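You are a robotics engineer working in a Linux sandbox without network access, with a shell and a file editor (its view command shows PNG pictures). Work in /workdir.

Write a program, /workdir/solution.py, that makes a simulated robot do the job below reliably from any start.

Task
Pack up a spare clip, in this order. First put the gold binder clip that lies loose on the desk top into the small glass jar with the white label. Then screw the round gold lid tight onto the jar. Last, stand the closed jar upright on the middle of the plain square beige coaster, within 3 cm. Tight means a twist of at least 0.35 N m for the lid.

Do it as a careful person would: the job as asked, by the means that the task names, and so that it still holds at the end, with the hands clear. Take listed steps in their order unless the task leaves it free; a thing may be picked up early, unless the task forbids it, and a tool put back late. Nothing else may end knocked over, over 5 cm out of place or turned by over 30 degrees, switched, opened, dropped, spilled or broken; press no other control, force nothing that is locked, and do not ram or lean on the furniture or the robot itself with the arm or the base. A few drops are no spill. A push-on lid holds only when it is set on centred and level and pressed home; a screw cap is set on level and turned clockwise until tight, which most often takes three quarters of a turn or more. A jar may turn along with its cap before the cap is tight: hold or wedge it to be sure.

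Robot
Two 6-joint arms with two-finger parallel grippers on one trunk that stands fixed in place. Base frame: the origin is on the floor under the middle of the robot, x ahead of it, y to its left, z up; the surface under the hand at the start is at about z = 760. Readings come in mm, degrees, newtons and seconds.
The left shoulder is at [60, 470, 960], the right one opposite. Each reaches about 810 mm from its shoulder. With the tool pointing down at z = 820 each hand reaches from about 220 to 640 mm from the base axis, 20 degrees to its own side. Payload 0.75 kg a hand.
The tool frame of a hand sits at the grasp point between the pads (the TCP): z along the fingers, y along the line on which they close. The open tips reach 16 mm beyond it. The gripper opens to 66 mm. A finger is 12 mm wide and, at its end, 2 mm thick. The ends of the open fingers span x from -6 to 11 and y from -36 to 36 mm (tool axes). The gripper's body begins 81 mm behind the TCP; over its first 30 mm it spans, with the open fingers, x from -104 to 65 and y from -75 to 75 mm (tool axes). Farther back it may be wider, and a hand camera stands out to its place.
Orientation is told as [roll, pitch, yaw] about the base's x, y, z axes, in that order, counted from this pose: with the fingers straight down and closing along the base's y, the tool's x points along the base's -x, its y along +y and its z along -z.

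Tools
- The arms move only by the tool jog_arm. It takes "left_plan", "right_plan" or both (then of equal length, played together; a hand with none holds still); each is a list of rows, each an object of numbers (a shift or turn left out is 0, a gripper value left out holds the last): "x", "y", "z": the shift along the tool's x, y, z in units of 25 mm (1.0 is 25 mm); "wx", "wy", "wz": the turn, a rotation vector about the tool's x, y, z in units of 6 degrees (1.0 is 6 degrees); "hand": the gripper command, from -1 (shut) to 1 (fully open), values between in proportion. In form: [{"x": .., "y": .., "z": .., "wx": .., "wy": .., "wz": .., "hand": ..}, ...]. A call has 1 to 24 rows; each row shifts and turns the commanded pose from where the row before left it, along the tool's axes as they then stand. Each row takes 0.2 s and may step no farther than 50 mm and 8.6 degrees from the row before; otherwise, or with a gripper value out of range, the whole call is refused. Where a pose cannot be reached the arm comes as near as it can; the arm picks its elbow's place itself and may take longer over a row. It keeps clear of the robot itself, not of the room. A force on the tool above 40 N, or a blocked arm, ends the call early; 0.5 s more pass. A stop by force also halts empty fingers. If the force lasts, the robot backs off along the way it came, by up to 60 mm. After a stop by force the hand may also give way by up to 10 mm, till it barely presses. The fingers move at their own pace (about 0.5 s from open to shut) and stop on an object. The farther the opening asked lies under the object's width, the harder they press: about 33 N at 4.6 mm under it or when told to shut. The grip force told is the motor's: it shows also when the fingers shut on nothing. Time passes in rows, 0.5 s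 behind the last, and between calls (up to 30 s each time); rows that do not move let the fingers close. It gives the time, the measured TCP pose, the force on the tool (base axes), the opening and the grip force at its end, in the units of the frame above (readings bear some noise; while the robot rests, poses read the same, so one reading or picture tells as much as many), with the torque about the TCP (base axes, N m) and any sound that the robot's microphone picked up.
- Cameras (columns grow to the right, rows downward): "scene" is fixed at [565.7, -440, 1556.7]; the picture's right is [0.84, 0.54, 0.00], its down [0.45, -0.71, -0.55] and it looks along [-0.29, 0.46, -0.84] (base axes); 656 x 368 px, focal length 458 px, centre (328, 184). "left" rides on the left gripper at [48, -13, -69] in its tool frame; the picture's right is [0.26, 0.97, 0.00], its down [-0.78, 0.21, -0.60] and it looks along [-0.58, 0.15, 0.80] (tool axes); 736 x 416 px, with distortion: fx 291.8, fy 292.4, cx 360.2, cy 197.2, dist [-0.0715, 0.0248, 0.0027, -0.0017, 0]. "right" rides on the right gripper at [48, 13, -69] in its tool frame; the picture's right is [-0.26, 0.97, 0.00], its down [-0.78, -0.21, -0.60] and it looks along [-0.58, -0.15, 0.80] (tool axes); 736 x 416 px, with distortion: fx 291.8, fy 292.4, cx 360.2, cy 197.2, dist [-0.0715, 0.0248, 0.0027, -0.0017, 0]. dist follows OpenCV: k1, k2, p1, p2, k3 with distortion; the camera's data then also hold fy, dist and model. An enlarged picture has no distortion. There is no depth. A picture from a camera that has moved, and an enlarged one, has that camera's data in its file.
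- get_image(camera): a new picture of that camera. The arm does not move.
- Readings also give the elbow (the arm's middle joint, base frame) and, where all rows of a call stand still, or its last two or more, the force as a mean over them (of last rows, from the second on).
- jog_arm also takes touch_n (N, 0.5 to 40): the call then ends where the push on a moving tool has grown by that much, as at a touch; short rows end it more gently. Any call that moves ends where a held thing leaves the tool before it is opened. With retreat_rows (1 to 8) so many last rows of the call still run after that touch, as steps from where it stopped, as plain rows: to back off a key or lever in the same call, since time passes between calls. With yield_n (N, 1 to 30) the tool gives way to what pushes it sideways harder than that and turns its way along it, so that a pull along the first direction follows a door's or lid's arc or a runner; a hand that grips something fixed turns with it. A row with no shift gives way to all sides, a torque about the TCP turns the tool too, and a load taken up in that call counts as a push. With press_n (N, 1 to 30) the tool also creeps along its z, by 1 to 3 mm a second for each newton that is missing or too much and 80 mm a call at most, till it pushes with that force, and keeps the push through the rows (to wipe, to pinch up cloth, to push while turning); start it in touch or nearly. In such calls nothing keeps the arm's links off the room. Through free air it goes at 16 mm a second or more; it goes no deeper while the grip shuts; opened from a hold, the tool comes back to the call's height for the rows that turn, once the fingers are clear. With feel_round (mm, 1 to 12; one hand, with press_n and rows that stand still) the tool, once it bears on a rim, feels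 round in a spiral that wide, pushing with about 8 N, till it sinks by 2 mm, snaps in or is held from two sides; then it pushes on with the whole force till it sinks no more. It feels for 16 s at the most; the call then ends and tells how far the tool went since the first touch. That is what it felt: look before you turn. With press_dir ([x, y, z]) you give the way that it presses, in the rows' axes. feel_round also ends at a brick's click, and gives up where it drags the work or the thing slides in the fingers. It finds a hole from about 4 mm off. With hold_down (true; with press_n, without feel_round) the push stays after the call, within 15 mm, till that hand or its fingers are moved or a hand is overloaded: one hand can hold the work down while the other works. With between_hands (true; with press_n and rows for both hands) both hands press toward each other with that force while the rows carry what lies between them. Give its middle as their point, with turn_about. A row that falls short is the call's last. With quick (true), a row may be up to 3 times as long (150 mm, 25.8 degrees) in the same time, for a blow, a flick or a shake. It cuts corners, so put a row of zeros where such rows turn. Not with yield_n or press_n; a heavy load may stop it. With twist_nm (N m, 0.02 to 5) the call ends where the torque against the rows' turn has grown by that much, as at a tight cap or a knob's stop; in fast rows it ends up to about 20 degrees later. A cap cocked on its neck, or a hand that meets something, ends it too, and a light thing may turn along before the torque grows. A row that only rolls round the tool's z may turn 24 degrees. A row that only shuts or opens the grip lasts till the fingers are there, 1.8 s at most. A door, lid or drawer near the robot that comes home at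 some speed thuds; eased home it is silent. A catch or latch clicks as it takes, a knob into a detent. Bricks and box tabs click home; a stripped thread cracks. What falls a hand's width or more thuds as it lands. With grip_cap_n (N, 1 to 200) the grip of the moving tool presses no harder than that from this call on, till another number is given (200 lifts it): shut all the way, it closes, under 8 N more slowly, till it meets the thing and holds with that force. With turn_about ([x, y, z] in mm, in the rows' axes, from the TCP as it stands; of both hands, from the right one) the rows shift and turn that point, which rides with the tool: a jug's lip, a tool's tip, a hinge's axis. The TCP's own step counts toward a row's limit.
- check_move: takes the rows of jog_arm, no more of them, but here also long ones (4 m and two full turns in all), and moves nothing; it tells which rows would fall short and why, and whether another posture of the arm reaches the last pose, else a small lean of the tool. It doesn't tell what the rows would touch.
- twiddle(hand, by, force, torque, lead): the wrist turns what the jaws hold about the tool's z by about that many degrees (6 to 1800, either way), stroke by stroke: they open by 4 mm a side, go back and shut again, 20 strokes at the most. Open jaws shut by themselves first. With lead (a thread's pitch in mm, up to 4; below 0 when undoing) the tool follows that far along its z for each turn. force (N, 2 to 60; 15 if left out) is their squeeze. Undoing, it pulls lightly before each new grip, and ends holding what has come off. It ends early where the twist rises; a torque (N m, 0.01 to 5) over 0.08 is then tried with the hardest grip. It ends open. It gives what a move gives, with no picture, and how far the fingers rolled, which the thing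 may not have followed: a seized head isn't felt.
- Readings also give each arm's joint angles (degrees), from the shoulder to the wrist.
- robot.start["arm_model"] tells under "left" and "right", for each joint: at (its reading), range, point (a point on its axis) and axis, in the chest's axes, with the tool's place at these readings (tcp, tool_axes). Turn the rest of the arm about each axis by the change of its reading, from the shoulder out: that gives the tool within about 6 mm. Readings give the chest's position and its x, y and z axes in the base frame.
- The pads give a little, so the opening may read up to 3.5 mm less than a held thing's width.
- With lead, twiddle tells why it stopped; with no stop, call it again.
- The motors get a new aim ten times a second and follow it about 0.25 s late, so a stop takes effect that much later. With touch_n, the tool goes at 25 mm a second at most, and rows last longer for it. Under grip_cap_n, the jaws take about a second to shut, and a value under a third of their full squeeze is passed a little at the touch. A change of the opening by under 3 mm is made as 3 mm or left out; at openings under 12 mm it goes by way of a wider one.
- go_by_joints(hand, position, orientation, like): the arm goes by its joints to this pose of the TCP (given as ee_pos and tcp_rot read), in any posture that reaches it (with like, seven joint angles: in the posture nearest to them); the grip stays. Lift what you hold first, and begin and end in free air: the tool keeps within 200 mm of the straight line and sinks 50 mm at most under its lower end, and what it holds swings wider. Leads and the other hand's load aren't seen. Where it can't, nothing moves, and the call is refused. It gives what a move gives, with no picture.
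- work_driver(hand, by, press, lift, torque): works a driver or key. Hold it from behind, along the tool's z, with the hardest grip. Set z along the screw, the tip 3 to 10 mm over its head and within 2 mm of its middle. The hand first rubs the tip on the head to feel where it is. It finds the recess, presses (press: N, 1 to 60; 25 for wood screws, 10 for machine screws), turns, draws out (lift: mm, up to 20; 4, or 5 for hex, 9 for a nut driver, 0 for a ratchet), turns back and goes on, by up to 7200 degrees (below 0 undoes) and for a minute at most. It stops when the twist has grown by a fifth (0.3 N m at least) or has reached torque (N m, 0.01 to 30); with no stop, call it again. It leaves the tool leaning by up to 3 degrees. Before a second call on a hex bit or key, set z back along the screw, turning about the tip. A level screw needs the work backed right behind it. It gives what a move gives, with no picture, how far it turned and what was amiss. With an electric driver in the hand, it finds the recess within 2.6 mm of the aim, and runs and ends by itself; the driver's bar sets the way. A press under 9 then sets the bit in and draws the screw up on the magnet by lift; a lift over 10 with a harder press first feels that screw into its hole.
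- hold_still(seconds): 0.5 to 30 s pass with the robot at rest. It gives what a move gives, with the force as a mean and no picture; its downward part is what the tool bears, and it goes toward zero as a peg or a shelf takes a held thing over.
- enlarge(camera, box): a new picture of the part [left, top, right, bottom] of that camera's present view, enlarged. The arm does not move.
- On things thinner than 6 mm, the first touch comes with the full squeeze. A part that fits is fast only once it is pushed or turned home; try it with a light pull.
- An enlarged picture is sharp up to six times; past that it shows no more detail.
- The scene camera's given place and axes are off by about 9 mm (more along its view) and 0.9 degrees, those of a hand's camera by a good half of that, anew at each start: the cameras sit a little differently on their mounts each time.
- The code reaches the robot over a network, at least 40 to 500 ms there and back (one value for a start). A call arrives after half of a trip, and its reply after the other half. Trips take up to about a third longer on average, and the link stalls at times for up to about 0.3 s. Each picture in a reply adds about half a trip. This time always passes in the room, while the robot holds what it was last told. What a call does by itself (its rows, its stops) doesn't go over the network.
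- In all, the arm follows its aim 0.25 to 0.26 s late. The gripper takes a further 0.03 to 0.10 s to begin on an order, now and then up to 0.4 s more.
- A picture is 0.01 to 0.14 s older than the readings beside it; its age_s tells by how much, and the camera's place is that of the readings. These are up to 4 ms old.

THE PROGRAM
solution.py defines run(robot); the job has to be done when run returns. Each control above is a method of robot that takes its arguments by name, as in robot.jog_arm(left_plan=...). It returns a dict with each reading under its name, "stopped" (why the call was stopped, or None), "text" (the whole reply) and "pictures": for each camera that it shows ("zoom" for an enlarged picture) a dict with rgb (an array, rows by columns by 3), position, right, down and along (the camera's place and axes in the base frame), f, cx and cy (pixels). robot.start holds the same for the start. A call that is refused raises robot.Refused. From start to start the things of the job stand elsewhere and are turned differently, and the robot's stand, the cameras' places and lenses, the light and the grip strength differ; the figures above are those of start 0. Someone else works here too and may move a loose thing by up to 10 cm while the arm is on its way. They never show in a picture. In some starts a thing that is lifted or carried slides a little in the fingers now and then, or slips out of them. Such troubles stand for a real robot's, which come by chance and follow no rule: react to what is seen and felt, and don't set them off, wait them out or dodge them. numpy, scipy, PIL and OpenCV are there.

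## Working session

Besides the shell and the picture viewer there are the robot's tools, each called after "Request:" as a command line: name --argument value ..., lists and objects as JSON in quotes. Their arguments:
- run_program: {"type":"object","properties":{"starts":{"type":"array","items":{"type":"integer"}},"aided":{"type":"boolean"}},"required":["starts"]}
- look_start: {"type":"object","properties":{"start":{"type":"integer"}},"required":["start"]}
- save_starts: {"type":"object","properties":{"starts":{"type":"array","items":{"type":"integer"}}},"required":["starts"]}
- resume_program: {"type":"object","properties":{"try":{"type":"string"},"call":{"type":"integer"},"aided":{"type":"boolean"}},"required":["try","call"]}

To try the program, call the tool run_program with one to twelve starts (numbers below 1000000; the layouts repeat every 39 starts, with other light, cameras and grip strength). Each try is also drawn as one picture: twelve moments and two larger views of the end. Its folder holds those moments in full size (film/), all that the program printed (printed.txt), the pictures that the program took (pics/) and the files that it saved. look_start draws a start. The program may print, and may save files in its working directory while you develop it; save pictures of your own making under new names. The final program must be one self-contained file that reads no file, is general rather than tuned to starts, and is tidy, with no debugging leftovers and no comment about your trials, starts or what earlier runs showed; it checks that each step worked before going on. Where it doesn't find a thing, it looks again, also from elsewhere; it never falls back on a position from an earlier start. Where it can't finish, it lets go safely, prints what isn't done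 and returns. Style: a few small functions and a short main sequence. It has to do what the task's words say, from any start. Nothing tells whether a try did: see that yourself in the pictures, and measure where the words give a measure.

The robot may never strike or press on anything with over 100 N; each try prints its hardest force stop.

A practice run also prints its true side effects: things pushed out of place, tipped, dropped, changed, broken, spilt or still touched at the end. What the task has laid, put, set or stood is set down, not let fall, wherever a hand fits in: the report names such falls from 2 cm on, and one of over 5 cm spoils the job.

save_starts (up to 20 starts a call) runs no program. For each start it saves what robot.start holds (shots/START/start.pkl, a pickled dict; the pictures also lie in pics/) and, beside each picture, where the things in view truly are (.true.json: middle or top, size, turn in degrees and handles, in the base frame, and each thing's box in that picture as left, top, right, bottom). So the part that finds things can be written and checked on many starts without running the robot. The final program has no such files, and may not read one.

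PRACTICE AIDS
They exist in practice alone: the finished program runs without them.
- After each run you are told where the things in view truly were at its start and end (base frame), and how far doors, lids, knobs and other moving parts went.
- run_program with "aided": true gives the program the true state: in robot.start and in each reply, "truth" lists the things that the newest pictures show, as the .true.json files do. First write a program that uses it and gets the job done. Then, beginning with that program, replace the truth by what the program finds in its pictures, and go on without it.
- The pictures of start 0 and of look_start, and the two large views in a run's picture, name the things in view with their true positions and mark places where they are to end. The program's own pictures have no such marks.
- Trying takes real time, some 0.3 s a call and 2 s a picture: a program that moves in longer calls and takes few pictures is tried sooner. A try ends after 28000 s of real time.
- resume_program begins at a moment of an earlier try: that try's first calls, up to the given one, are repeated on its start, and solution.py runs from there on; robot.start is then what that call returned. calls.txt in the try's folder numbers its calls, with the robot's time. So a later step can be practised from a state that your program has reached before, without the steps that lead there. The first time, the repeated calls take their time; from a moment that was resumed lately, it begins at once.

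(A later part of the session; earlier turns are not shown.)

```bash
cd /workdir && wc -l dev/main.py && sed -n 1,420p dev/main.py
```

```text
976 dev/main.py
"""Put the binder clip into the jar, screw the lid on and stand the jar on the coaster.

Lengths are in mm, angles in degrees, places in the base frame.
"""
from collections import namedtuple

import cv2
import numpy as np
from scipy import ndimage
from scipy.optimize import least_squares, lsq_linear
from scipy.spatial.transform import Rotation

DESK, DESK_FRONT, DESK_BACK = 760.0, 215.0, 660.0
FREE_STRIP = 360.0  # x at which a low hand is clear of the robot's stand and of the things at the back
WORK_SPOT = np.array([350.0, 40.0, DESK])
CLEAR_HEIGHT = 900.0
UP = np.array([0.0, 0.0, 1.0])
TOOL_DOWN = np.diag([-1.0, 1.0, -1.0])

# The things. Heights on the jar are counted from its gold ring, which lies at the foot of its neck.
RING_HEIGHT, RING_RADIUS, RIM, JAR_WIDTH = 73.5, 21.9, 14.5, 56.0
LID_HEIGHT, LID_RADIUS, LID_SEAT = 14.7, 23.4, 4.0
LID_GRIP = (2 * LID_RADIUS - 3, 2 * LID_RADIUS + 2)
CLIP_WIDTH = 25.0
COASTER_SIDE, COASTER_HEIGHT = 90.0, 4.0
TWIST_WANTED, TWIST_ENOUGH = 0.46, 0.39

# The arms; points are in tool axes.
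FULL_OPENING = 66.0
PINCH = np.array([2.0, 0.0, 16.0])
TIP_CORNER = np.array([9.3, 0.0, 16.0])
WRIST = np.array([0.0, 0.0, -200.0])
WRIST_REACH = 580.0
JOINT_GIVE = np.radians([0.25, 0.385, 0.2, 0.6, 0.6, 0.6])  # for each N m
HAND_CORNERS = np.array([PINCH] + [[x, y, -81.0] for x in (-104, 65) for y in (-75, 75)])

RNG = np.random.default_rng(0)


class Trouble(Exception):
    """A step did not work."""


def require(condition, otherwise):
    if not condition:
        raise Trouble(otherwise)


# ---------------------------------------------------------------- geometry

def unit(vector):
    return vector / np.linalg.norm(vector, axis=-1, keepdims=True)


def turn(degrees):
    """Rotation matrix (or matrices) of a rotation vector given in degrees."""
    return Rotation.from_rotvec(np.radians(degrees)).as_matrix()


def turn_vector(matrix):
    return np.degrees(Rotation.from_matrix(matrix).as_rotvec())


def tilt_onto(start, goal):
    """The smallest rotation that takes one direction to another."""
    return Rotation.align_vectors([goal], [start])[0].as_matrix()


def heading(vector):
    return np.degrees(np.arctan2(vector[1], vector[0]))


def level(yaw):
    return turn(UP * yaw)[:, 0]


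def fingers_down(yaw):
    return turn(UP * yaw) @ TOOL_DOWN


def apart(one, other):
    """Distance as seen from above."""
    return np.linalg.norm(one[..., :2] - other[..., :2], axis=-1)


def pose_error(pose, goal):
    """How far a pose is off, in mm or degrees; height counts half."""
    return max(np.linalg.norm((goal[0] - pose[0]) * [1, 1, 0.5]), np.linalg.norm(turn_vector(goal[1] @ pose[1].T)) - 0.5)


def at_height(place, z):
    return np.array([place[0], place[1], z], float)


def circle(radius, z=0.0, count=48):
    phi = np.linspace(0, 2 * np.pi, count, endpoint=False)
    return np.column_stack([radius * np.cos(phi), radius * np.sin(phi), np.full(count, z)])


def prism(profile, width):
    return np.array([[x, side * width / 2, z] for x, z in profile for side in (-1, 1)])


LID_SHAPE = np.vstack([circle(LID_RADIUS), circle(LID_RADIUS, LID_HEIGHT - 1), circle(LID_RADIUS - 1, LID_HEIGHT)])
# The clip's body is a wedge; its origin lies on the desk under the wedge, and its wire handles point along x.
CLIP_SHAPE = prism([(-8, 7.2), (-8, 8.8), (6, 15.6), (6, 0.4)], CLIP_WIDTH)
HANDLES_SHAPE = prism([(9, 0), (9, 16), (22, 16), (22, 0)], 14)
CLIP_BOX = prism([(-8, 0), (-8, 16), (22, 16), (22, 0)], CLIP_WIDTH)


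# ---------------------------------------------------------------- pictures

def ramp(values, low, high):
    return np.clip((values - low) / (high - low), 0, 1).astype(np.float32)


def blur(image, sigma):
    return cv2.GaussianBlur(image.astype(np.float32), (0, 0), sigma)


class View:
    """An undistorted picture with the place and axes of its camera."""

    def __init__(self, picture):
        self.rgb = picture["rgb"]
        self.place = np.array(picture["position"], float)
        self.axes = np.column_stack([picture[key] for key in ("right", "down", "along")])
        self.focal = picture["f"]
        self.centre = np.array([picture["cx"], picture["cy"]]) - 0.5

    def pixel(self, points):
        local = (points - self.place) @ self.axes
        return self.centre + self.focal * local[..., :2] / np.maximum(local[..., 2:], 1.0)

    def scale(self, point):
        """Pixels per mm at that point."""
        return self.focal / max((point - self.place) @ self.axes[:, 2], 1.0)

    def sight_axes(self, point):
        """Two directions across the line of sight to a point, and the one along it."""
        return tilt_onto(self.axes[:, 2], point - self.place) @ self.axes

    def outline(self, points, margin=0.0):
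        """Mask of a convex solid, widened by so many mm."""
        mask = np.zeros(self.rgb.shape[:2], np.uint8)
        corners = np.clip(self.pixel(points) * 16, -1e5, 1e5).astype(np.int32)
        cv2.fillConvexPoly(mask, cv2.convexHull(corners), 1, shift=4)
        return cv2.distanceTransform(1 - mask, cv2.DIST_L2, 3) <= margin * self.scale(points[0])

    def flattened(self, image, corner, size, yaw=0.0):
        """An image of this view laid onto a level square, at one pixel a mm; its columns run along the yaw."""
        lens = np.array([[self.focal, 0, self.centre[0]], [0, self.focal, self.centre[1]], [0, 0, 1]])
        warp = lens @ self.axes.T @ np.column_stack([level(yaw), level(yaw + 90), corner - self.place])
        return cv2.warpPerspective(image, warp, (size, size), flags=cv2.INTER_LINEAR | cv2.WARP_INVERSE_MAP,
                                   borderMode=cv2.BORDER_REPLICATE)

    def light(self):
        return np.log(blur(self.rgb.mean(axis=2), 0.8) + 5)

    def colours(self, faint=0.25, full=0.55):
        """Two maps from 0 to 1: gold (warmer than the desk but not red, or mirroring a lamp) and black (the robot)."""
        rgb = blur(self.rgb, 0.8)
        (red, green, blue), light = np.moveaxis(rgb, 2, 0), rgb.mean(axis=2)
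        lit = light > 0.5 * np.percentile(light, 80)
        usual = np.median(light[lit])
        warmth = np.log((red + 0.05 * usual) / (blue + 0.05 * usual))
        yellowish = ramp((green - blue) / np.maximum(red - blue, 1), 0.15, 0.28)
        coloured = ramp(warmth - np.median(warmth[lit]), faint, full) * yellowish
        glinting = ramp(light / usual, 1.35, 1.55) * ramp(red, 205, 225)
        return np.maximum(coloured, glinting), ramp(rgb.max(axis=2) / usual, 0.3, 0.18)


# ---------------------------------------------------------------- finding things roughly

def band(inner, outer):
    radius = np.hypot(*np.mgrid[-40:41, -40:41])
    inside = (inner <= radius) & (radius <= outer)
    return inside / inside.sum()


def gold_pattern(kernel, faint, full):
    """A scorer for gold that is spread round a point like the kernel."""
    def scores(view, middle, radius):
        corner = middle - [radius, radius, 0]
        plan = view.flattened(view.colours(faint, full)[0], corner, 2 * radius)
        yield cv2.filter2D(plan, -1, kernel), corner, 0.0
    return scores


def square_pattern(bare):
    """A scorer for a light square of the coaster's size: plain and whole if bare, else with one side hidden."""
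    def scores(view, middle, radius):
        light = view.light()
        for yaw in range(0, 90, 4):
            corner = middle - radius * (level(yaw) + level(yaw + 90))
            plan, sides, marks = view.flattened(light, corner, 2 * radius, yaw), [], 0
            for axis in (0, 1):
                step = np.roll(plan, -2, axis) - np.roll(plan, 2, axis)
                edge = ndimage.uniform_filter1d(np.clip(step / 0.08, -1, 1), 75, 1 - axis)
                for way in (1, -1):
                    near = ndimage.maximum_filter1d(way * edge, 9, axis) + 0.3 * way * edge
                    sides.append(np.roll(near / 1.3, way * int(COASTER_SIDE / 2), axis))
                marks += cv2.blur(ramp(np.abs(step), 0.06, 0.2), (66, 66))
            sides = np.sort(sides, axis=0)
            yield (sides[0] - 6 * marks if bare else 0.2 * sides[0] + 0.8 * sides[1]), corner, yaw
    return scores


Thing = namedtuple("Thing", "name height pattern least")
CLIP = Thing("clip", 8.0, gold_pattern(band(0, 7) - 2.5 * band(20, 26), 0.4, 1.1), 0.5)
LID = Thing("lid", 11.0, gold_pattern(band(0, 19) - 2 * band(34, 40), 0.9, 1.7), 0.5)
OPEN_JAR = Thing("jar", RING_HEIGHT, gold_pattern(band(20, 24) - 0.7 * (band(26, 29) + band(14, 17)), 0.15, 0.7), 0.3)
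CLOSED_JAR = LID._replace(name="closed jar", height=RING_HEIGHT + LID_SEAT + LID.height)
COASTER = Thing("coaster", COASTER_HEIGHT, square_pattern(bare=True), 0.45)
COVERED_COASTER = COASTER._replace(pattern=square_pattern(bare=False))


def scan(view, thing, around, radius):
    """Score and place of the best match for a thing within so many mm of a point."""
    found = [(0.0, around)]
    for scores, corner, yaw in thing.pattern(view, at_height(around, DESK + thing.height), radius + 50):
        peaks = (scores == cv2.dilate(scores, np.ones((25, 25)))) & (scores > 0.1)
        for row, column in np.argwhere(peaks):
            place = corner + column * level(yaw) + row * level(yaw + 90)
            pixel = view.pixel(place)
            in_view = np.all(pixel > 8) and np.all(pixel < np.array(view.rgb.shape[1::-1]) - 8)
            if in_view and DESK_FRONT - 20 < place[0] < DESK_BACK and apart(place, around) < radius:
                found.append((float(scores[row, column]), place))
    return max(found, key=lambda match: match[0])


# ---------------------------------------------------------------- measuring things closely

def climb(score, spread, rounds, count):
    """The offsets with the best score, within three times their spread, by a random search that narrows in."""
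    spread = np.array(spread, float)
    mean, scatter = 0 * spread, np.diag(spread ** 2)
    for _ in range(rounds):
        tries = RNG.multivariate_normal(mean, scatter, count).clip(-3 * spread, 3 * spread)
        best = tries[np.argsort(-score(tries))[:count // 6]]
        scatter = 0.3 * scatter + 0.7 * (best - mean).T @ (best - mean) / len(best)
        mean = best.mean(axis=0)
    return mean


def ring_scores(view, gold, centres, axes):
    """How much of a thin gold band shows where the jar's ring would lie, for each pose."""
    spokes = circle(1.0) @ np.swapaxes(axes, -1, -2)
    points = centres[:, None] + RING_RADIUS * spokes
    across = unit(np.cross(np.cross(axes[..., None, :, 2], spokes), points - view.place))
    across *= np.sign((across * spokes).sum(axis=-1, keepdims=True))
    pixels = (np.moveaxis(view.pixel(points + step * across), -1, 0)[::-1] for step in (-2.2, -0.8, 0.8, 2.2))
    inside, inner, outer, outside = (ndimage.map_coordinates(gold, at, order=1) for at in pixels)
    return (np.minimum(inner, outer) - 0.7 * outside - 0.3 * inside).clip(0).mean(axis=1)


def fit_ring(view, guess, across, along, tilt, hidden=None):
    """Centre, axis and score of the jar's ring.

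    It may be off the guess by so many mm across and along the line of sight, and lean by about the tilt.
    """
    gold = view.colours(full=1.0)[0]
    if hidden is not None:
        gold[view.outline(hidden, 1)] = 0
    sight, scale = view.sight_axes(guess), view.scale(guess)
    steps = np.arange(-across, across + 0.1, 1.2)
    grid = guess + np.stack(np.meshgrid(steps, steps, np.linspace(-along, along, 5)), -1).reshape(-1, 3) @ sight.T
    centre = grid[np.argmax(ring_scores(view, blur(gold, 0.6 * scale), grid, np.eye(3)))]
    sharp = blur(gold, 0.35 * scale)

    def pose(offsets):
        return centre + offsets[:, :3] @ sight.T, turn(offsets[:, 3:])

    found = climb(lambda tries: ring_scores(view, sharp, *pose(tries)), [1, 1, along / 4, tilt, tilt, 0], 24, 300)
    centres, axes = pose(found[None])
    return centres[0], axes[0][:, 2], ring_scores(view, gold, centres, axes)[0]


def gold_cover(view):
    """A function that sums, inside a convex solid's outline, +1 for gold, 0 for black and -1 for the rest."""
    gold, black = view.colours()
    running = np.cumsum(2 * gold - 1 + black * (1 - gold), axis=1, dtype=float)
    height, width = gold.shape

    def cover(points):
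        hull = cv2.convexHull(view.pixel(points).astype(np.float32))[:, 0]
        hull = np.roll(hull, -np.argmin(hull[:, 1]), axis=0)
        low = np.argmax(hull[:, 1])
        rows = np.arange(max(np.ceil(hull[0, 1]), 0), min(hull[low, 1], height - 1))
        ends = []
        for side in (hull[:low + 1], np.vstack([hull[:1], hull[:low - 1:-1]])):
            columns = np.clip(np.interp(rows, side[:, 1], side[:, 0]) - 0.5, 0, width - 1)
            ends.append(ndimage.map_coordinates(running, [rows, columns], order=1))
        return np.sum(ends[0] - ends[1])

    return cover


def fit_solid(view, shape, place, axes, spread):
    """Place, axes and match (1 is perfect) of a gold solid near a guess.

    The spread tells how far off the guess may be: across and along the line of sight, and about the solid's axes.
    """
    cover, sight, middle = gold_cover(view), view.sight_axes(place), shape.mean(axis=0)

    def pose(offsets):
        turned = axes @ turn(offsets[3:])
        return place + sight @ offsets[:3] + (axes - turned) @ middle, turned

    def corners(offsets):
        origin, turned = pose(offsets)
        return origin + shape @ turned.T

    found = climb(lambda tries: np.array([cover(corners(one)) for one in tries]), spread, 20, 96)
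    gold, black = view.colours()
    inside = view.outline(corners(found))
    around = view.outline(corners(found), 3) & ~inside
    share = gold[inside].sum() / max(np.maximum(1 - black, gold)[inside].sum(), 0.5 * inside.sum(), 1)
    return *pose(found), share - gold[around].sum() / max(around.sum(), 1)


def fit_clip(view, guess):
    """Place, axes and match of the clip lying near a guess; its wire handles tell which way it points."""
    light = view.light()
    wires = np.abs(light - blur(light, 1.5 * view.scale(guess))) > 0.12

    def merit(fit):
        place, axes, match = fit
        handles = view.outline(place + HANDLES_SHAPE @ axes.T) & ~view.outline(place + CLIP_SHAPE @ axes.T, 2)
        return match + wires[handles].sum() / max(handles.sum(), 1)

    return max((fit_solid(view, CLIP_SHAPE, guess, turn(UP * yaw), [5, 5, 4, 0, 0, 25]) for yaw in range(0, 360, 60)),
               key=merit)


def tip_corners(view, opening):
    """For each finger: where its tip's sharp corner belongs, and the pixel at which it shows."""
    light = blur(view.rgb.max(axis=2), 1.0)
    dark = ndimage.binary_opening(light < 0.4 * np.percentile(light, 70), np.ones((3, 3)))
    pixels = np.argwhere(dark)[:, ::-1]
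    corners, shown = [], []
    for side in (-1, 1):
        corner = view.tcp + view.tool @ (TIP_CORNER + [0, side * opening / 2, 0])
        expected = view.pixel(corner)
        outward = view.pixel(corner + view.tool @ [1, -0.7 * side, 0]) - expected
        near = pixels[np.linalg.norm(pixels - expected, axis=1) < 15 * view.scale(corner)]
        require(len(near), "the fingertips do not show")
        corners.append(corner)
        shown.append(near[np.argmax(near @ outward)])
    return np.array(corners), np.array(shown)


# ---------------------------------------------------------------- hands

def clear_height(axes):
    """How high a tool with these axes has to be for the whole hand to pass over everything."""
    return CLEAR_HEIGHT - (HAND_CORNERS @ axes[2]).min()


class Hand:
    """One arm with its camera.

    Its readings tell shifts well, but the tool leans by some degrees; `leans` makes up for that, for each posture.
    Its joints stick until their aim is some way ahead of them; `stride` makes up for that.
    """

    def __init__(self, robot, side):
        self.robot, self.side, self.reading = robot, side, robot.start
        self.model = robot.start["arm_model"][side]
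        self.chest = np.array(robot.start["chest position"])
        self.shoulder = self.chest + self.model["point"][1]
        self.outer = np.sign(self.shoulder[1])
        self.rest = np.array([260.0, self.outer * 340, 980.0])
        self.leans, self.posture = {"down": np.eye(3)}, "down"
        self.partner = self.taken_from = None
        self.camera = View(robot.start["pictures"][side])
        tcp, tool = self.pose()
        self.mount, self.mount_axes = (self.camera.place - tcp) @ tool, tool.T @ self.camera.axes
        self.mount_error = np.zeros(3)

    @property
    def lean(self):
        return self.leans.get(self.posture, self.leans["down"])

    def read(self, name):
        return np.array(self.reading[f"{self.side}_{name}"], float)

    def pose(self):
        tool = Rotation.from_euler("xyz", self.read("tcp_rot"), degrees=True).as_matrix() @ TOOL_DOWN
        return self.read("ee_pos"), self.lean @ tool

    def jacobian(self):
        """Shift (mm) and turn (rad) of the tool for a turn (rad) of each joint that moves."""
        rotation, offset, columns = np.eye(3), self.chest, []
        for joint in (0, 1, 3, 4, 5, 6):
            axis, point = unit(np.array(self.model["axis"][joint])), np.array(self.model["point"][joint])
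            pivot = offset + rotation @ point
            columns.append([*np.cross(rotation @ axis, self.read("ee_pos") - pivot), *rotation @ axis])
            rotation = rotation @ turn(axis * (self.read("joint angles")[joint] - self.model["at"][joint]))
            offset = pivot - rotation @ point
        return np.array(columns).T

    def joint_turns(self, place, axes, lever=200.0, bounds=(-np.inf, np.inf)):
        """About how far (rad) each joint has to turn to reach a pose; a turn counts like a shift on that lever."""
        tcp, tool = self.pose()
        weights = np.array([1, 1, 0.5, lever, lever, lever])
        change = np.r_[place - tcp, np.radians(turn_vector(axes @ tool.T))]
        return lsq_linear(self.jacobian() * weights[:, None], change * weights, bounds).x

    def nearly(self, place, axes):
        """The pose nearest to this one that the arm reaches without turning its sticky shoulder back."""
        bounds = np.array([[-1.0], [1.0]]).repeat(6, axis=1)
        bounds[int(self.play()[1] < np.mean(self.dead_band(), axis=0)[1]), 1] = 0
        tcp, tool = self.pose()
        change = self.jacobian() @ self.joint_turns(place, axes, 50.0, bounds)
        return tcp + change[:3], turn(np.degrees(change[3:])) @ tool

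    def dead_band(self):
        """How far (rad) each joint's aim can be behind and ahead of it before it slides; stretching widens that."""
        tcp, tool = self.pose()
```

```bash
cd /workdir && sed -n 420,976p dev/main.py
```

```text
        tcp, tool = self.pose()
        lifting = 0.95 + apart(tcp + tool @ WRIST, self.shoulder) / 830
        return -np.radians([0.12, lifting, 0.45, 0.2, 0.2, 0.03]), np.radians([0.12, 0.77, 0.36, 0.2, 0.2, 0.03])

    def play(self):
        """How far (rad) each joint's aim is ahead of it now, by the friction that shows in the force and torque."""
        jacobian = self.jacobian()
        at_wrist = jacobian[:3] + np.cross(jacobian[3:].T, self.pose()[1] @ WRIST).T
        torques = np.r_[self.read("contact_force") @ at_wrist[:, :3] / 1000, self.read("torque") @ jacobian[3:, 3:]]
        return np.clip(-JOINT_GIVE * torques, *np.radians([-2.5, 2.0]))

    def jog(self, rows, **options):
        """Run rows; tells why they were stopped, if they were."""
        self.reading = self.robot.jog_arm(**{f"{self.side}_plan": rows}, **options)
        return self.reading["stopped"]

    def press(self, rows, force, **options):
        """Run rows while pushing straight down; tells why they were stopped, if they were."""
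        return self.jog(rows, press_n=force, press_dir=(-UP @ self.pose()[1]).tolist(), **options)

    def relax(self):
        """End a push: the joints' own friction stops this move at once, and a stop puts the aim where the tool is."""
        self.jog([{"z": -0.06}] * 8, touch_n=0.5)

    def stride(self, place, axes, pace):
        """One straight pass to a pose, with the joints' play taken up at its start."""
        tcp, tool = start, start_axes = self.pose()
        spin, turns = turn_vector(axes @ tool.T), self.joint_turns(place, axes)
        play, (behind, ahead) = self.play(), self.dead_band()
        wanted = np.where(np.abs(turns) > np.radians(0.12), np.where(turns > 0, ahead, behind), play.clip(behind, ahead))
        extra = self.jacobian() @ (wanted - play)
        count, rows = int(max(np.linalg.norm(place - tcp) / pace, np.linalg.norm(spin) / 5.5)) + 1, []
        for part in np.linspace(0, 1, count + 1):
            point = start + (place - start) * part + extra[:3]
            frame = turn(np.degrees(extra[3:])) @ turn(spin * part) @ start_axes
            step = np.r_[(point - tcp) @ self.lean.T @ tool / 25, turn_vector(tool.T @ frame) / 6]
            rows.append(dict(zip(("x", "y", "z", "wx", "wy", "wz"), step.tolist())))
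            tcp, tool = point, frame
        for first in range(0, len(rows), 23):
            stopped = self.jog(rows[first:first + 23] + [{}])
            require(not stopped, f"the {self.side} arm was stopped: {stopped}")

    def move(self, place, axes=None, within=15.0, pace=25.0):
        """Go straight to a pose, and correct until the tool is within so many mm of it or makes no headway."""
        aim = goal = place, self.pose()[1] if axes is None else axes
        error = np.inf
        for _ in range(10):
            self.stride(*aim, pace)
            before, error = error, pose_error(self.pose(), goal)
            if error < within or error > max(0.8 * before, within + 4):
                break
            easy = self.nearly(*goal)
            aim = easy if pose_error(easy, goal) < 0.8 * within else goal
        require(error < within + 3, f"the {self.side} arm cannot reach {place.round()}")

    def swing(self, place, axes, bend):
        """Go by the joints, which lets the wrist pass through straight, to a pose with the wrist bent about so far."""
        before = self.read("joint angles")
        orientation = Rotation.from_matrix(self.lean.T @ axes @ TOOL_DOWN).as_euler("xyz", degrees=True)
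        self.reading = self.robot.go_by_joints(hand=self.side, position=place.tolist(), orientation=orientation.tolist(),
                                               like=[*before[:4].tolist(), 0, bend, 0])
        require(not self.reading["stopped"], f"the {self.side} arm was stopped: {self.reading['stopped']}")

    def travel(self, place, axes, within=15.0, posture="down"):
        """Go to a pose above everything on the desk; wide turns go by way of a pose with the fingers down.

        The other hand makes way first, unless it holds the jar from the side.
        """
        if place is not self.rest and self.partner.posture != "side":
            self.partner.park()
        tcp, tool = self.pose()
        if tcp[2] < clear_height(tool) - 15:
            self.move(at_height(tcp, clear_height(tool)))
        if posture != self.posture or np.linalg.norm(turn_vector(axes @ tool.T)) > 100:
            yaw = self.outward((tcp + place) / 2)
            station = at_height(self.shoulder + 470 * level(yaw), CLEAR_HEIGHT + 60)
            self.swing(station, fingers_down(yaw), bend=80)
            if posture == "side":
                self.swing(station, axes, bend=-30)
        self.posture = posture
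        if place[2] < clear_height(axes) - 15:
            self.move(at_height(place, clear_height(axes)), axes)
        self.move(place, axes, within)

    def park(self):
        if np.linalg.norm(self.pose()[0] - self.rest) > 30:
            self.travel(self.rest, TOOL_DOWN, within=25)

    def grip(self, opening):
        self.jog([{"hand": 2 * opening / FULL_OPENING - 1}])
        return self.read("width")

    def outward(self, place):
        return heading(place - self.shoulder)

    def reaching(self, axes, places, offset=PINCH):
        """These tool axes, leaning outward as far as it takes to bring a point of the tool to each of the places."""
        across = np.cross(level(self.outward(np.mean(places, axis=0))), UP)
        for tilt in range(46):
            leaning = turn(across * tilt) @ axes
            if np.linalg.norm(places + leaning @ (WRIST - offset) - self.shoulder, axis=-1).max() < WRIST_REACH:
                break
        return leaning

    def face(self, point, offset, within=15.0):
        """Travel until a point lies at that offset in the tool's axes, with the fingers about down."""
        axes = self.reaching(fingers_down(self.outward(point)), [point], np.array(offset))
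        self.travel(point - axes @ offset, axes, within)

    def look(self, point, radius):
        """An enlarged picture of so many mm around a point, with the tool's pose at that moment."""
        tcp, tool = self.pose()
        self.camera.place, self.camera.axes = tcp + tool @ (self.mount + self.mount_error), tool @ self.mount_axes
        size = np.array(self.camera.rgb.shape[1::-1])
        half = size / 2 * np.clip(2 * radius * self.camera.scale(point) / size[1], 1 / 6, 1)
        middle = np.clip(self.camera.pixel(point), half, size - half)
        box = np.round(np.r_[middle - half, middle + half]).astype(int).tolist()
        view = View(self.robot.enlarge(camera=self.side, box=box)["pictures"]["zoom"])
        read_tool = view.axes @ self.mount_axes.T
        view.tcp, view.tool = view.place - read_tool @ self.mount, self.lean @ read_tool
        view.place, view.axes = view.tcp + view.tool @ (self.mount + self.mount_error), view.tool @ self.mount_axes
        return view

    def calibrate(self):
        """Find where the camera sits on the hand, from the fingertips; only they stay dark over changing ground."""
        self.grip(FULL_OPENING)
        brightest = 0
        for x, y in ((300, 200), (360, 170), (330, 130)):
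            self.travel(np.array([x, self.outer * y, CLEAR_HEIGHT + 20]), TOOL_DOWN)
            tcp, tool = self.pose()
            view = self.look(tcp + tool @ PINCH, 34)
            view.rgb = brightest = np.maximum(brightest, view.rgb)
        corners, shown = tip_corners(view, self.read("width"))
        fit = least_squares(lambda error: (view.pixel(corners - view.tool @ error) - shown).ravel(), np.zeros(3))
        self.mount_error = self.mount_error + fit.x

    def take(self, point, axes, widths):
        """Move the open fingers in until they would pinch at the point, shut them and check the width held."""
        place = point - axes @ PINCH
        self.move(place - 14 * axes[:, 2], axes, within=2, pace=12)
        self.move(place, axes, within=2, pace=7)
        require(widths[0] < self.grip(0) < widths[1], f"the {self.side} hand missed its grip")
        self.taken_from = self.pose()

    def release(self):
        """Open the fingers and draw them clear."""
        self.taken_from = None
        self.grip(FULL_OPENING)
        tcp, tool = self.pose()
        if tcp[2] < CLEAR_HEIGHT - 20:
            self.move(tcp - 55 * tool[:, 2], pace=15)

    def put_back(self):
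        """Set down what the hand still carries where it was taken, and let go."""
        if self.taken_from is not None and self.read("width") > 5:
            place, axes = self.taken_from
            if self.pose()[0][2] > place[2] + 50:
                self.travel(place + 25 * UP, axes)
            self.move(place + 25 * UP, axes, pace=15)
            self.move(place, axes, within=3, pace=8)
        self.release()


class Desk:
    """The two hands, where things were seen, and for each thing the places where it may be, likeliest first."""

    def __init__(self, robot):
        self.hands = self.left, self.right = Hand(robot, "left"), Hand(robot, "right")
        self.left.partner, self.right.partner = self.right, self.left
        self.leads = {thing: [] for thing in (CLIP, LID, OPEN_JAR, CLOSED_JAR, COASTER)}
        self.seen, self.jar = {}, OPEN_JAR

    def nearest(self, place):
        return min(self.hands, key=lambda hand: apart(place, hand.shoulder))

    def survey(self, x):
        """Look over the desk from three places at this distance from the robot."""
        views = []
        for hand, y in ((self.right, -170), (self.left, -10), (self.left, 150)):
            hand.face(np.array([x, y, DESK]), [0, 0, 240], within=25)
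            tcp, tool = hand.pose()
            for ahead in (60, 240):
                middle = tcp + tool @ [-ahead, 0, 240]
                views.append((hand.look(middle, 130), middle))
        for thing in self.leads:
            matches = sorted((scan(view, thing, middle, 240) for view, middle in views), key=lambda match: -match[0])
            self.leads[thing] = [place for score, place in matches[:4] if score > 0.7 * thing.least]

    def locate(self, thing, hand=None):
        """The place of a thing, as seen just now by a hand above it."""
        for lookout in (None, 240, 380, 300):
            if lookout:
                self.survey(lookout)
            while self.leads[thing]:
                lead = self.leads[thing].pop(0)
                looker = hand or self.nearest(lead)
                looker.face(lead, [-45, 0, 190 - thing.height / 2])
                score, place = scan(looker.look(lead, 100), thing, lead, 150)
                if score > thing.least:
                    self.expect(thing, place)
                    return place
        raise Trouble(f"the {thing.name} is not to be seen")

    def expect(self, thing, place):
        self.seen[thing] = at_height(place, DESK + thing.height)
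        self.leads[thing] = [self.seen[thing]]

    def place(self, thing):
        return self.seen[thing] if thing in self.seen else self.locate(thing)


# ---------------------------------------------------------------- close looks

def measure_ring(hand, guess, across, along, tilt, least):
    """The centre of the jar's ring, seen from where the hand is. The ring is level, so it tells the tool's lean."""
    view = hand.look(guess, RING_RADIUS + 8 + across)
    centre, axis, score = fit_ring(view, guess, across, along, tilt)
    righting = tilt_onto(axis, UP)
    require(score > least and (righting @ hand.lean)[2, 2] > 0.98, "the jar is not where it was")
    hand.leans[hand.posture] = righting @ hand.lean
    return view.tcp + righting @ (centre - view.tcp)


def sight_ring(hand, ring, axes, posture="down"):
    """The centre of the jar's ring, from two looks from above with these tool axes."""
    away = unit(UP + level(heading(axes[:, 0] - axes[:, 2])) * 0.4)
    hand.travel(ring + 85 * away, axes, 8, posture)
    ring = measure_ring(hand, ring, 45, 18, 4, least=0.5)
    hand.move(ring + 56 * away, axes, within=3)
    return measure_ring(hand, ring, 8, 6, 2, least=0.5)


def sight_jar(desk, hand):
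    """The centre of the jar's ring, seen with the fingers down."""
    ring = desk.locate(OPEN_JAR, hand)
    return sight_ring(hand, ring, hand.reaching(fingers_down(hand.outward(ring)), [ring + 70 * UP]))


def sight_lid(hand, foot, axes, distances):
    """The middle of the lid's lower edge, from looks with these tool axes at these distances."""
    for distance in distances:
        hand.move(foot - axes @ [2, 0, distance], axes, within=distance / 14)
        spread = distance / 12
        foot, _, match = fit_solid(hand.look(foot, 30 + 2 * spread), LID_SHAPE, foot, np.eye(3), [spread] * 3 + [0] * 3)
        require(match > 0.7, "the lid is not where it was")
    return foot


def sight_held(hand, shape, place, axes, spread):
    """Place and axes, in the tool's frame, of a gold solid in the fingers, given where it should be."""
    tcp, tool = hand.pose()
    view = hand.look(tcp + tool @ place, np.abs(shape).max() + 12)
    place, axes, match = fit_solid(view, shape, view.tcp + view.tool @ place, view.tool @ axes, spread)
    require(match > 0.6, "what the hand took is not in its fingers as it should be")
    return (place - view.tcp) @ view.tool, view.tool.T @ axes


def bring_to_mouth(hand, ring, gold, solid, held, tool, gaps, posture="down"):
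    """Bring a held thing over the middle of the jar's mouth, and lower it to each of these gaps above the rim.

    `gold` and `solid` are the corners of its gold part and of all of it, `held` is its place and axes in the tool's
    frame. Gives the centre of the ring, and the thing's place in the tool's frame.
    """
    place, axes = held

    def goal(gap):
        corners = (place + solid @ axes.T) @ tool.T
        return at_height(ring - corners.mean(axis=0), ring[2] + RIM + gap - corners[:, 2].min())

    hand.travel(goal(30), tool, 3, posture)
    place, axes = sight_held(hand, gold, place, axes, [2, 2, 1, 0, 0, 0])
    view = hand.look(ring, 38)
    ring, _, score = fit_ring(view, ring, 6, 0, 0, hidden=view.tcp + (place + gold @ axes.T) @ view.tool.T)
    require(score > 0.2, "the jar is not where it was")
    for gap in gaps:
        hand.move(goal(gap), tool, within=1.5, pace=8)
    return ring, place


def clip_shows_in_jar(hand, ring, yaw):
    """Look straight down into the jar: a gold patch of the clip's size has to show on its bottom."""
    axes = fingers_down(yaw) @ turn([0, 50, 0])
    hand.move(ring + 140 * UP - axes @ (hand.mount + hand.mount_error), axes, within=4)
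    view = hand.look(ring, 45)
    ring, _, score = fit_ring(view, ring, 20, 10, 2)
    area = view.colours()[0][view.outline(ring + circle(RING_RADIUS - 4))].sum() / view.scale(ring - 62 * UP) ** 2
    return score > 0.4 and 100 < area < 650


# ---------------------------------------------------------------- the steps

def carry_jar(desk, hand, goal):
    """Take the jar by its top and stand it, carried low, with its foot at the goal."""
    top = desk.locate(desk.jar, hand)
    end = goal + UP * desk.jar.height
    axes = hand.reaching(fingers_down(hand.outward((top + end) / 2)), [top + 45 * UP, end + 45 * UP])
    if desk.jar is OPEN_JAR:
        point = sight_ring(hand, top, axes) + 4 * UP
    else:
        hand.travel(top - axes @ [0, 0, 80], axes)
        point = sight_lid(hand, top - LID.height * UP, axes, (85, 48)) + 2 * UP
    hand.take(point, axes, (38, 50))
    tcp, tool = hand.pose()
    end_tcp = tcp + at_height(goal - point, goal[2] - DESK)
    hand.move(tcp + 26 * UP, within=5, pace=10)
    hand.move(end_tcp + 24 * UP, tool, within=4, pace=15)
    hand.move(end_tcp + 6 * UP, tool, within=2, pace=8)
    hand.stride(end_tcp - 4 * UP, tool, pace=4)
    desk.expect(desk.jar, end)
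    hand.release()


def make_room(desk, reaches, others):
    """See to it that the jar stands within these reaches of the hands, and off the others: (place, distance)."""
    jar = desk.place(desk.jar)
    carrier = desk.nearest(jar)

    def margin(spots):
        return np.min([reach - apart(spots, hand.shoulder) for hand, reach in reaches.items()]
                      + [apart(spots, place) - room for place, room in others]
                      + [spots[..., 0] - (FREE_STRIP - 40)], axis=0)

    if margin(jar) < 0:
        spots = np.mgrid[280:480:5, -200:200:5, DESK:DESK + 1].reshape(3, -1).T
        merit = np.minimum(np.minimum(margin(spots), 660 - apart(spots, carrier.shoulder)), 20)
        carry_jar(desk, carrier, spots[np.argmax(merit - 0.02 * apart(spots, WORK_SPOT))])


def sight_clip(desk, hand=None):
    """Place and axes of the clip, seen from well above."""
    place = desk.locate(CLIP, hand) - CLIP.height * UP
    hand = hand or desk.nearest(place)
    hand.face(place, [-10, 0, 140], within=8)
    place, axes, match = fit_clip(hand.look(place, 40), place)
    require(match > 0.55, "the clip is not where it was")
    return place, axes


def clip_grasp(hand, place, axes):
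    """Tool axes that close across the clip's width, pitched so that it can be stood on end afterwards.

    At the desk's front edge they lean away from the robot's stand.
    """
    outward = hand.outward(place)
    off_the_stand = turn([0, max(DESK_FRONT + 52 - place[0], 0) / 2.5, 0])
    return off_the_stand @ fingers_down(outward + (heading(axes[:, 0]) - outward + 90) % 180 - 90) @ turn([0, -20, 0])


def pick_clip(desk, hand):
    """Take the clip by the two sides of its body; gives its place and axes in the tool's frame."""
    place, axes = sight_clip(desk, hand)
    hand.grip(46)
    tool = hand.reaching(clip_grasp(hand, place, axes), [place])
    hand.travel(place - 135 * tool[:, 2], tool)
    for distance in (85, 48):
        hand.move(place + 4 * UP - tool @ [2, 0, distance], tool, within=3)
        place, axes, match = fit_solid(hand.look(place, 32), CLIP_SHAPE, place, axes, [distance / 14] * 2 + [3, 0, 0, 5])
        require(match > 0.6, "the clip is not where it was")
        tool = hand.reaching(clip_grasp(hand, place, axes), [place])
    pinch = place + axes @ [4, 0, 5 + 14 * abs(tool[2, 1])] - 2 * tool[:, 0]
    hand.take(pinch, tool, (CLIP_WIDTH - 4, CLIP_WIDTH + 3))
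    tcp, tool = hand.pose()
    axes = tilt_onto(axes[:, 1], tool[:, 1] * np.sign(tool[:, 1] @ axes[:, 1])) @ axes
    hand.move(tcp + 20 * UP, pace=10)
    return sight_held(hand, CLIP_SHAPE, (place - tcp) @ tool, tool.T @ axes, [2, 2, 1, 0, 0, 0])


def on_end(axes, yaw):
    """Tool axes at about this yaw that stand the clip, held with these axes, on the end away from the hand."""
    tool = fingers_down(yaw) @ turn([0, 70, 0])
    return tilt_onto(tool @ axes[:, 0] * -np.sign(axes[0, 0]), -UP) @ tool


def put_clip_in_jar(desk):
    """The jar's mouth is too narrow for the clip to pass flat, so it goes in end first."""
    place, axes = sight_clip(desk)
    hand = min(desk.hands, key=lambda one: max(np.linalg.norm(place + clip_grasp(one, place, axes) @ (WRIST - PINCH)
                                                              - one.shoulder), WRIST_REACH - 15))
    grasp = hand.reaching(clip_grasp(hand, place, axes), [place])
    make_room(desk, {hand: 660}, [(place - 70 * grasp[:, 2], 110), (desk.place(LID), 70), (desk.place(COASTER), 95)])
    ring = sight_jar(desk, hand)
    yaw = min((hand.outward(ring) + way * 135 for way in (-1, 1)),
              key=lambda one: abs((ring + 150 * level(one))[0] - FREE_STRIP))
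    ring = sight_ring(hand, ring, on_end(grasp.T @ axes, yaw), "tipped")
    held = pick_clip(desk, hand)
    ring, _ = bring_to_mouth(hand, ring, CLIP_SHAPE, CLIP_BOX, held, on_end(held[1], yaw), (8, -4), "tipped")
    hand.taken_from = None
    hand.grip(CLIP_WIDTH + 14)
    hand.move(hand.pose()[0] + 35 * UP, pace=12)
    hand.grip(FULL_OPENING)
    require(clip_shows_in_jar(hand, ring, yaw), "the clip does not show in the jar")


def hold_jar(hand, ring):
    """Grip the jar's body from the side, so flat that the hand's bracket stays out of the other hand's way."""
    yaw = hand.outward(ring)
    ahead = level(yaw)
    axes = turn(np.cross(ahead, UP) * 77) @ fingers_down(yaw)
    hand.travel(ring - 100 * ahead + 60 * UP, axes, 8, "side")
    for back, down, slack in ((85, -4, (36, 0, 0.7)), (54, 10, (12, 12, 3)), (38, 14, (6, 4, 1.5))):
        hand.move(ring - back * ahead - down * UP, axes, within=3, pace=15)
        ring = measure_ring(hand, ring, *slack, least=0.2)
    hand.move(ring - 19 * UP - axes @ [2, 0, 8], axes, within=2, pace=8)
    require(abs(hand.grip(0) - JAR_WIDTH) < 4, "the hand missed the jar")


def pick_lid(hand, lid, axes):
    """Take the lid off the desk; gives its place and axes in the tool's frame."""
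    foot = lid - LID.height * UP
    hand.travel(foot - axes @ [2, 0, 135], axes)
    foot = sight_lid(hand, foot, axes, (135, 75, 42))
    hand.take(foot + 4 * UP, axes, LID_GRIP)
    tcp, tool = hand.pose()
    return (foot - tcp) @ tool, tool.T


def seat_lid(hand, lid, ring, yaw):
    """Set the lid over the jar's neck, with the hand at this yaw; gives the middle of its lower edge."""
    outward = hand.outward(lid)
    axes, swivel = hand.reaching(fingers_down(outward), [lid]), turn(UP * (yaw - outward))
    ring = sight_ring(hand, ring, swivel @ axes)
    held = pick_lid(hand, lid, axes)
    ring, place = bring_to_mouth(hand, ring, LID_SHAPE, LID_SHAPE, held, swivel @ held[1].T, (10,))
    above, axes = hand.pose()
    for radius in (5, 6, 7):
        hand.stride(above - 14 * UP, axes, pace=5)
        for seeking in ({}, {"feel_round": radius}):
            hand.press([{}] * 6, 5, **seeking)
            require(hand.read("width") > LID_RADIUS, "the lid slipped out of the fingers")
            tcp, tool = hand.pose()
            foot = tcp + tool @ place
            if foot[2] - ring[2] < RIM - 2:
                hand.relax()
                hand.release()
                return foot
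        hand.relax()
        hand.move(tcp + 12 * UP, within=4, pace=8)
        hand.move(above, axes, within=1.5, pace=8)
    raise Trouble("the lid does not go over the neck")


def twist(hand):
    """The clockwise torque of the wrist, as a mean at rest."""
    hand.jog([{}] * 4)
    return -hand.read("torque") @ hand.lean.T @ hand.pose()[1][:, 2]


def tighten(hand, friction):
    """Turn on in small steps up to the wanted twist, or until the jar gives way; gives the most that the lid took."""
    best = 0.0
    for step in range(16):
        hand.jog([{"wz": 0.2}])
        best = max(best, twist(hand) - friction)
        if best > (TWIST_WANTED if step < 7 else TWIST_ENOUGH):
            break
    return best


def regrip(hand, grasp):
    """Let go of the lid, turn back to the grasp's pose and take hold again."""
    hand.relax()
    hand.grip(FULL_OPENING)
    hand.move(*grasp, within=2)
    require(LID_GRIP[0] < hand.grip(0) < LID_GRIP[1], "the fingers lost the lid")


def screw_lid(hand, foot, yaw):
    """Turn the lid clockwise, in quarter turns from this yaw, until it holds the wanted twist."""
    axes = fingers_down(yaw)
    hand.travel(foot - axes @ [2, 0, 75], axes)
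    foot = sight_lid(hand, foot, axes, (75, 48))
    hand.take(foot + 3 * UP, axes, LID_GRIP)
    grasp, hand.taken_from, idle = hand.taken_from, None, []
    for _ in range(9):
        resisted = hand.press([{"wz": 1}] * 15, 4, twist_nm=0.3)
        if not resisted:
            idle.append(twist(hand))
        regrip(hand, grasp)
        if resisted:
            if tighten(hand, np.median(idle) if idle else 0.12) > TWIST_ENOUGH:
                return
            regrip(hand, grasp)
    raise Trouble("the lid does not get tight")


def close_jar(desk):
    """The right hand holds the jar; the left works the lid, at yaws where the two hands do not meet."""
    left, right = desk.hands
    lidless = desk.jar is OPEN_JAR
    others = [(desk.place(COASTER), 95)] + ([(desk.place(LID), 105)] if lidless else [])
    make_room(desk, {left: 555, right: 660}, others)
    lid = desk.locate(LID, left) if lidless else None
    ring = sight_jar(desk, right) if lidless else at_height(desk.locate(CLOSED_JAR, right), DESK + RING_HEIGHT)
    hold_jar(right, ring)
    foot, holder_yaw = ring + LID_SEAT * UP, right.outward(ring)
    if lidless:
        foot = seat_lid(left, lid, ring, holder_yaw - 135)
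        desk.jar = CLOSED_JAR
    desk.expect(CLOSED_JAR, foot)
    screw_lid(left, foot, min(holder_yaw + 40, left.outward(ring) + 160))
    left.release()
    left.park()
    right.release()
    right.park()


def stand_jar_on_coaster(desk):
    hand = desk.nearest(desk.place(COASTER))
    make_room(desk, {hand: 680}, [])
    coaster = desk.locate(COASTER, hand)
    for _ in range(3):
        carry_jar(desk, hand, coaster)
        top = desk.locate(CLOSED_JAR, hand)
        view = hand.look(top - 50 * UP, 125)
        foot, _, match = fit_solid(view, LID_SHAPE, top - LID.height * UP, np.eye(3), [4, 4, 6, 0, 0, 0])
        require(match > 0.7 and foot[2] > DESK + 55, "the jar does not stand upright")
        score, coaster = scan(view, COVERED_COASTER, foot, 85)
        require(score > COASTER.least, "the coaster is not under the jar")
        if apart(foot, coaster) < 15:
            return
    raise Trouble("the jar is not on the coaster's middle")


def prepare(desk):
    for hand in desk.hands:
        hand.calibrate()


def attempt(desk, step, refused):
    """Try a step a few times, letting go safely after each failure; tells whether it worked."""
    for _ in range(5):
        try:
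            step(desk)
            return True
        except (Trouble, refused) as trouble:
            print(f"Retreating: {trouble}")
            clear_hands(desk, refused)
            desk.seen.clear()
    return False


def clear_hands(desk, refused):
    for hand in desk.hands:
        for action in (hand.put_back, hand.release, hand.park):
            try:
                action()
            except (Trouble, refused) as trouble:
                print(f"While retreating: {trouble}")


def run(robot):
    desk = Desk(robot)
    steps = [prepare, put_clip_in_jar, close_jar, stand_jar_on_coaster]
    while steps and attempt(desk, steps[0], robot.Refused):
        steps.pop(0)
    clear_hands(desk, robot.Refused)
    print("Not done: " + ", ".join(step.__name__.replace("_", " ") for step in steps) if steps else "Done.")
```

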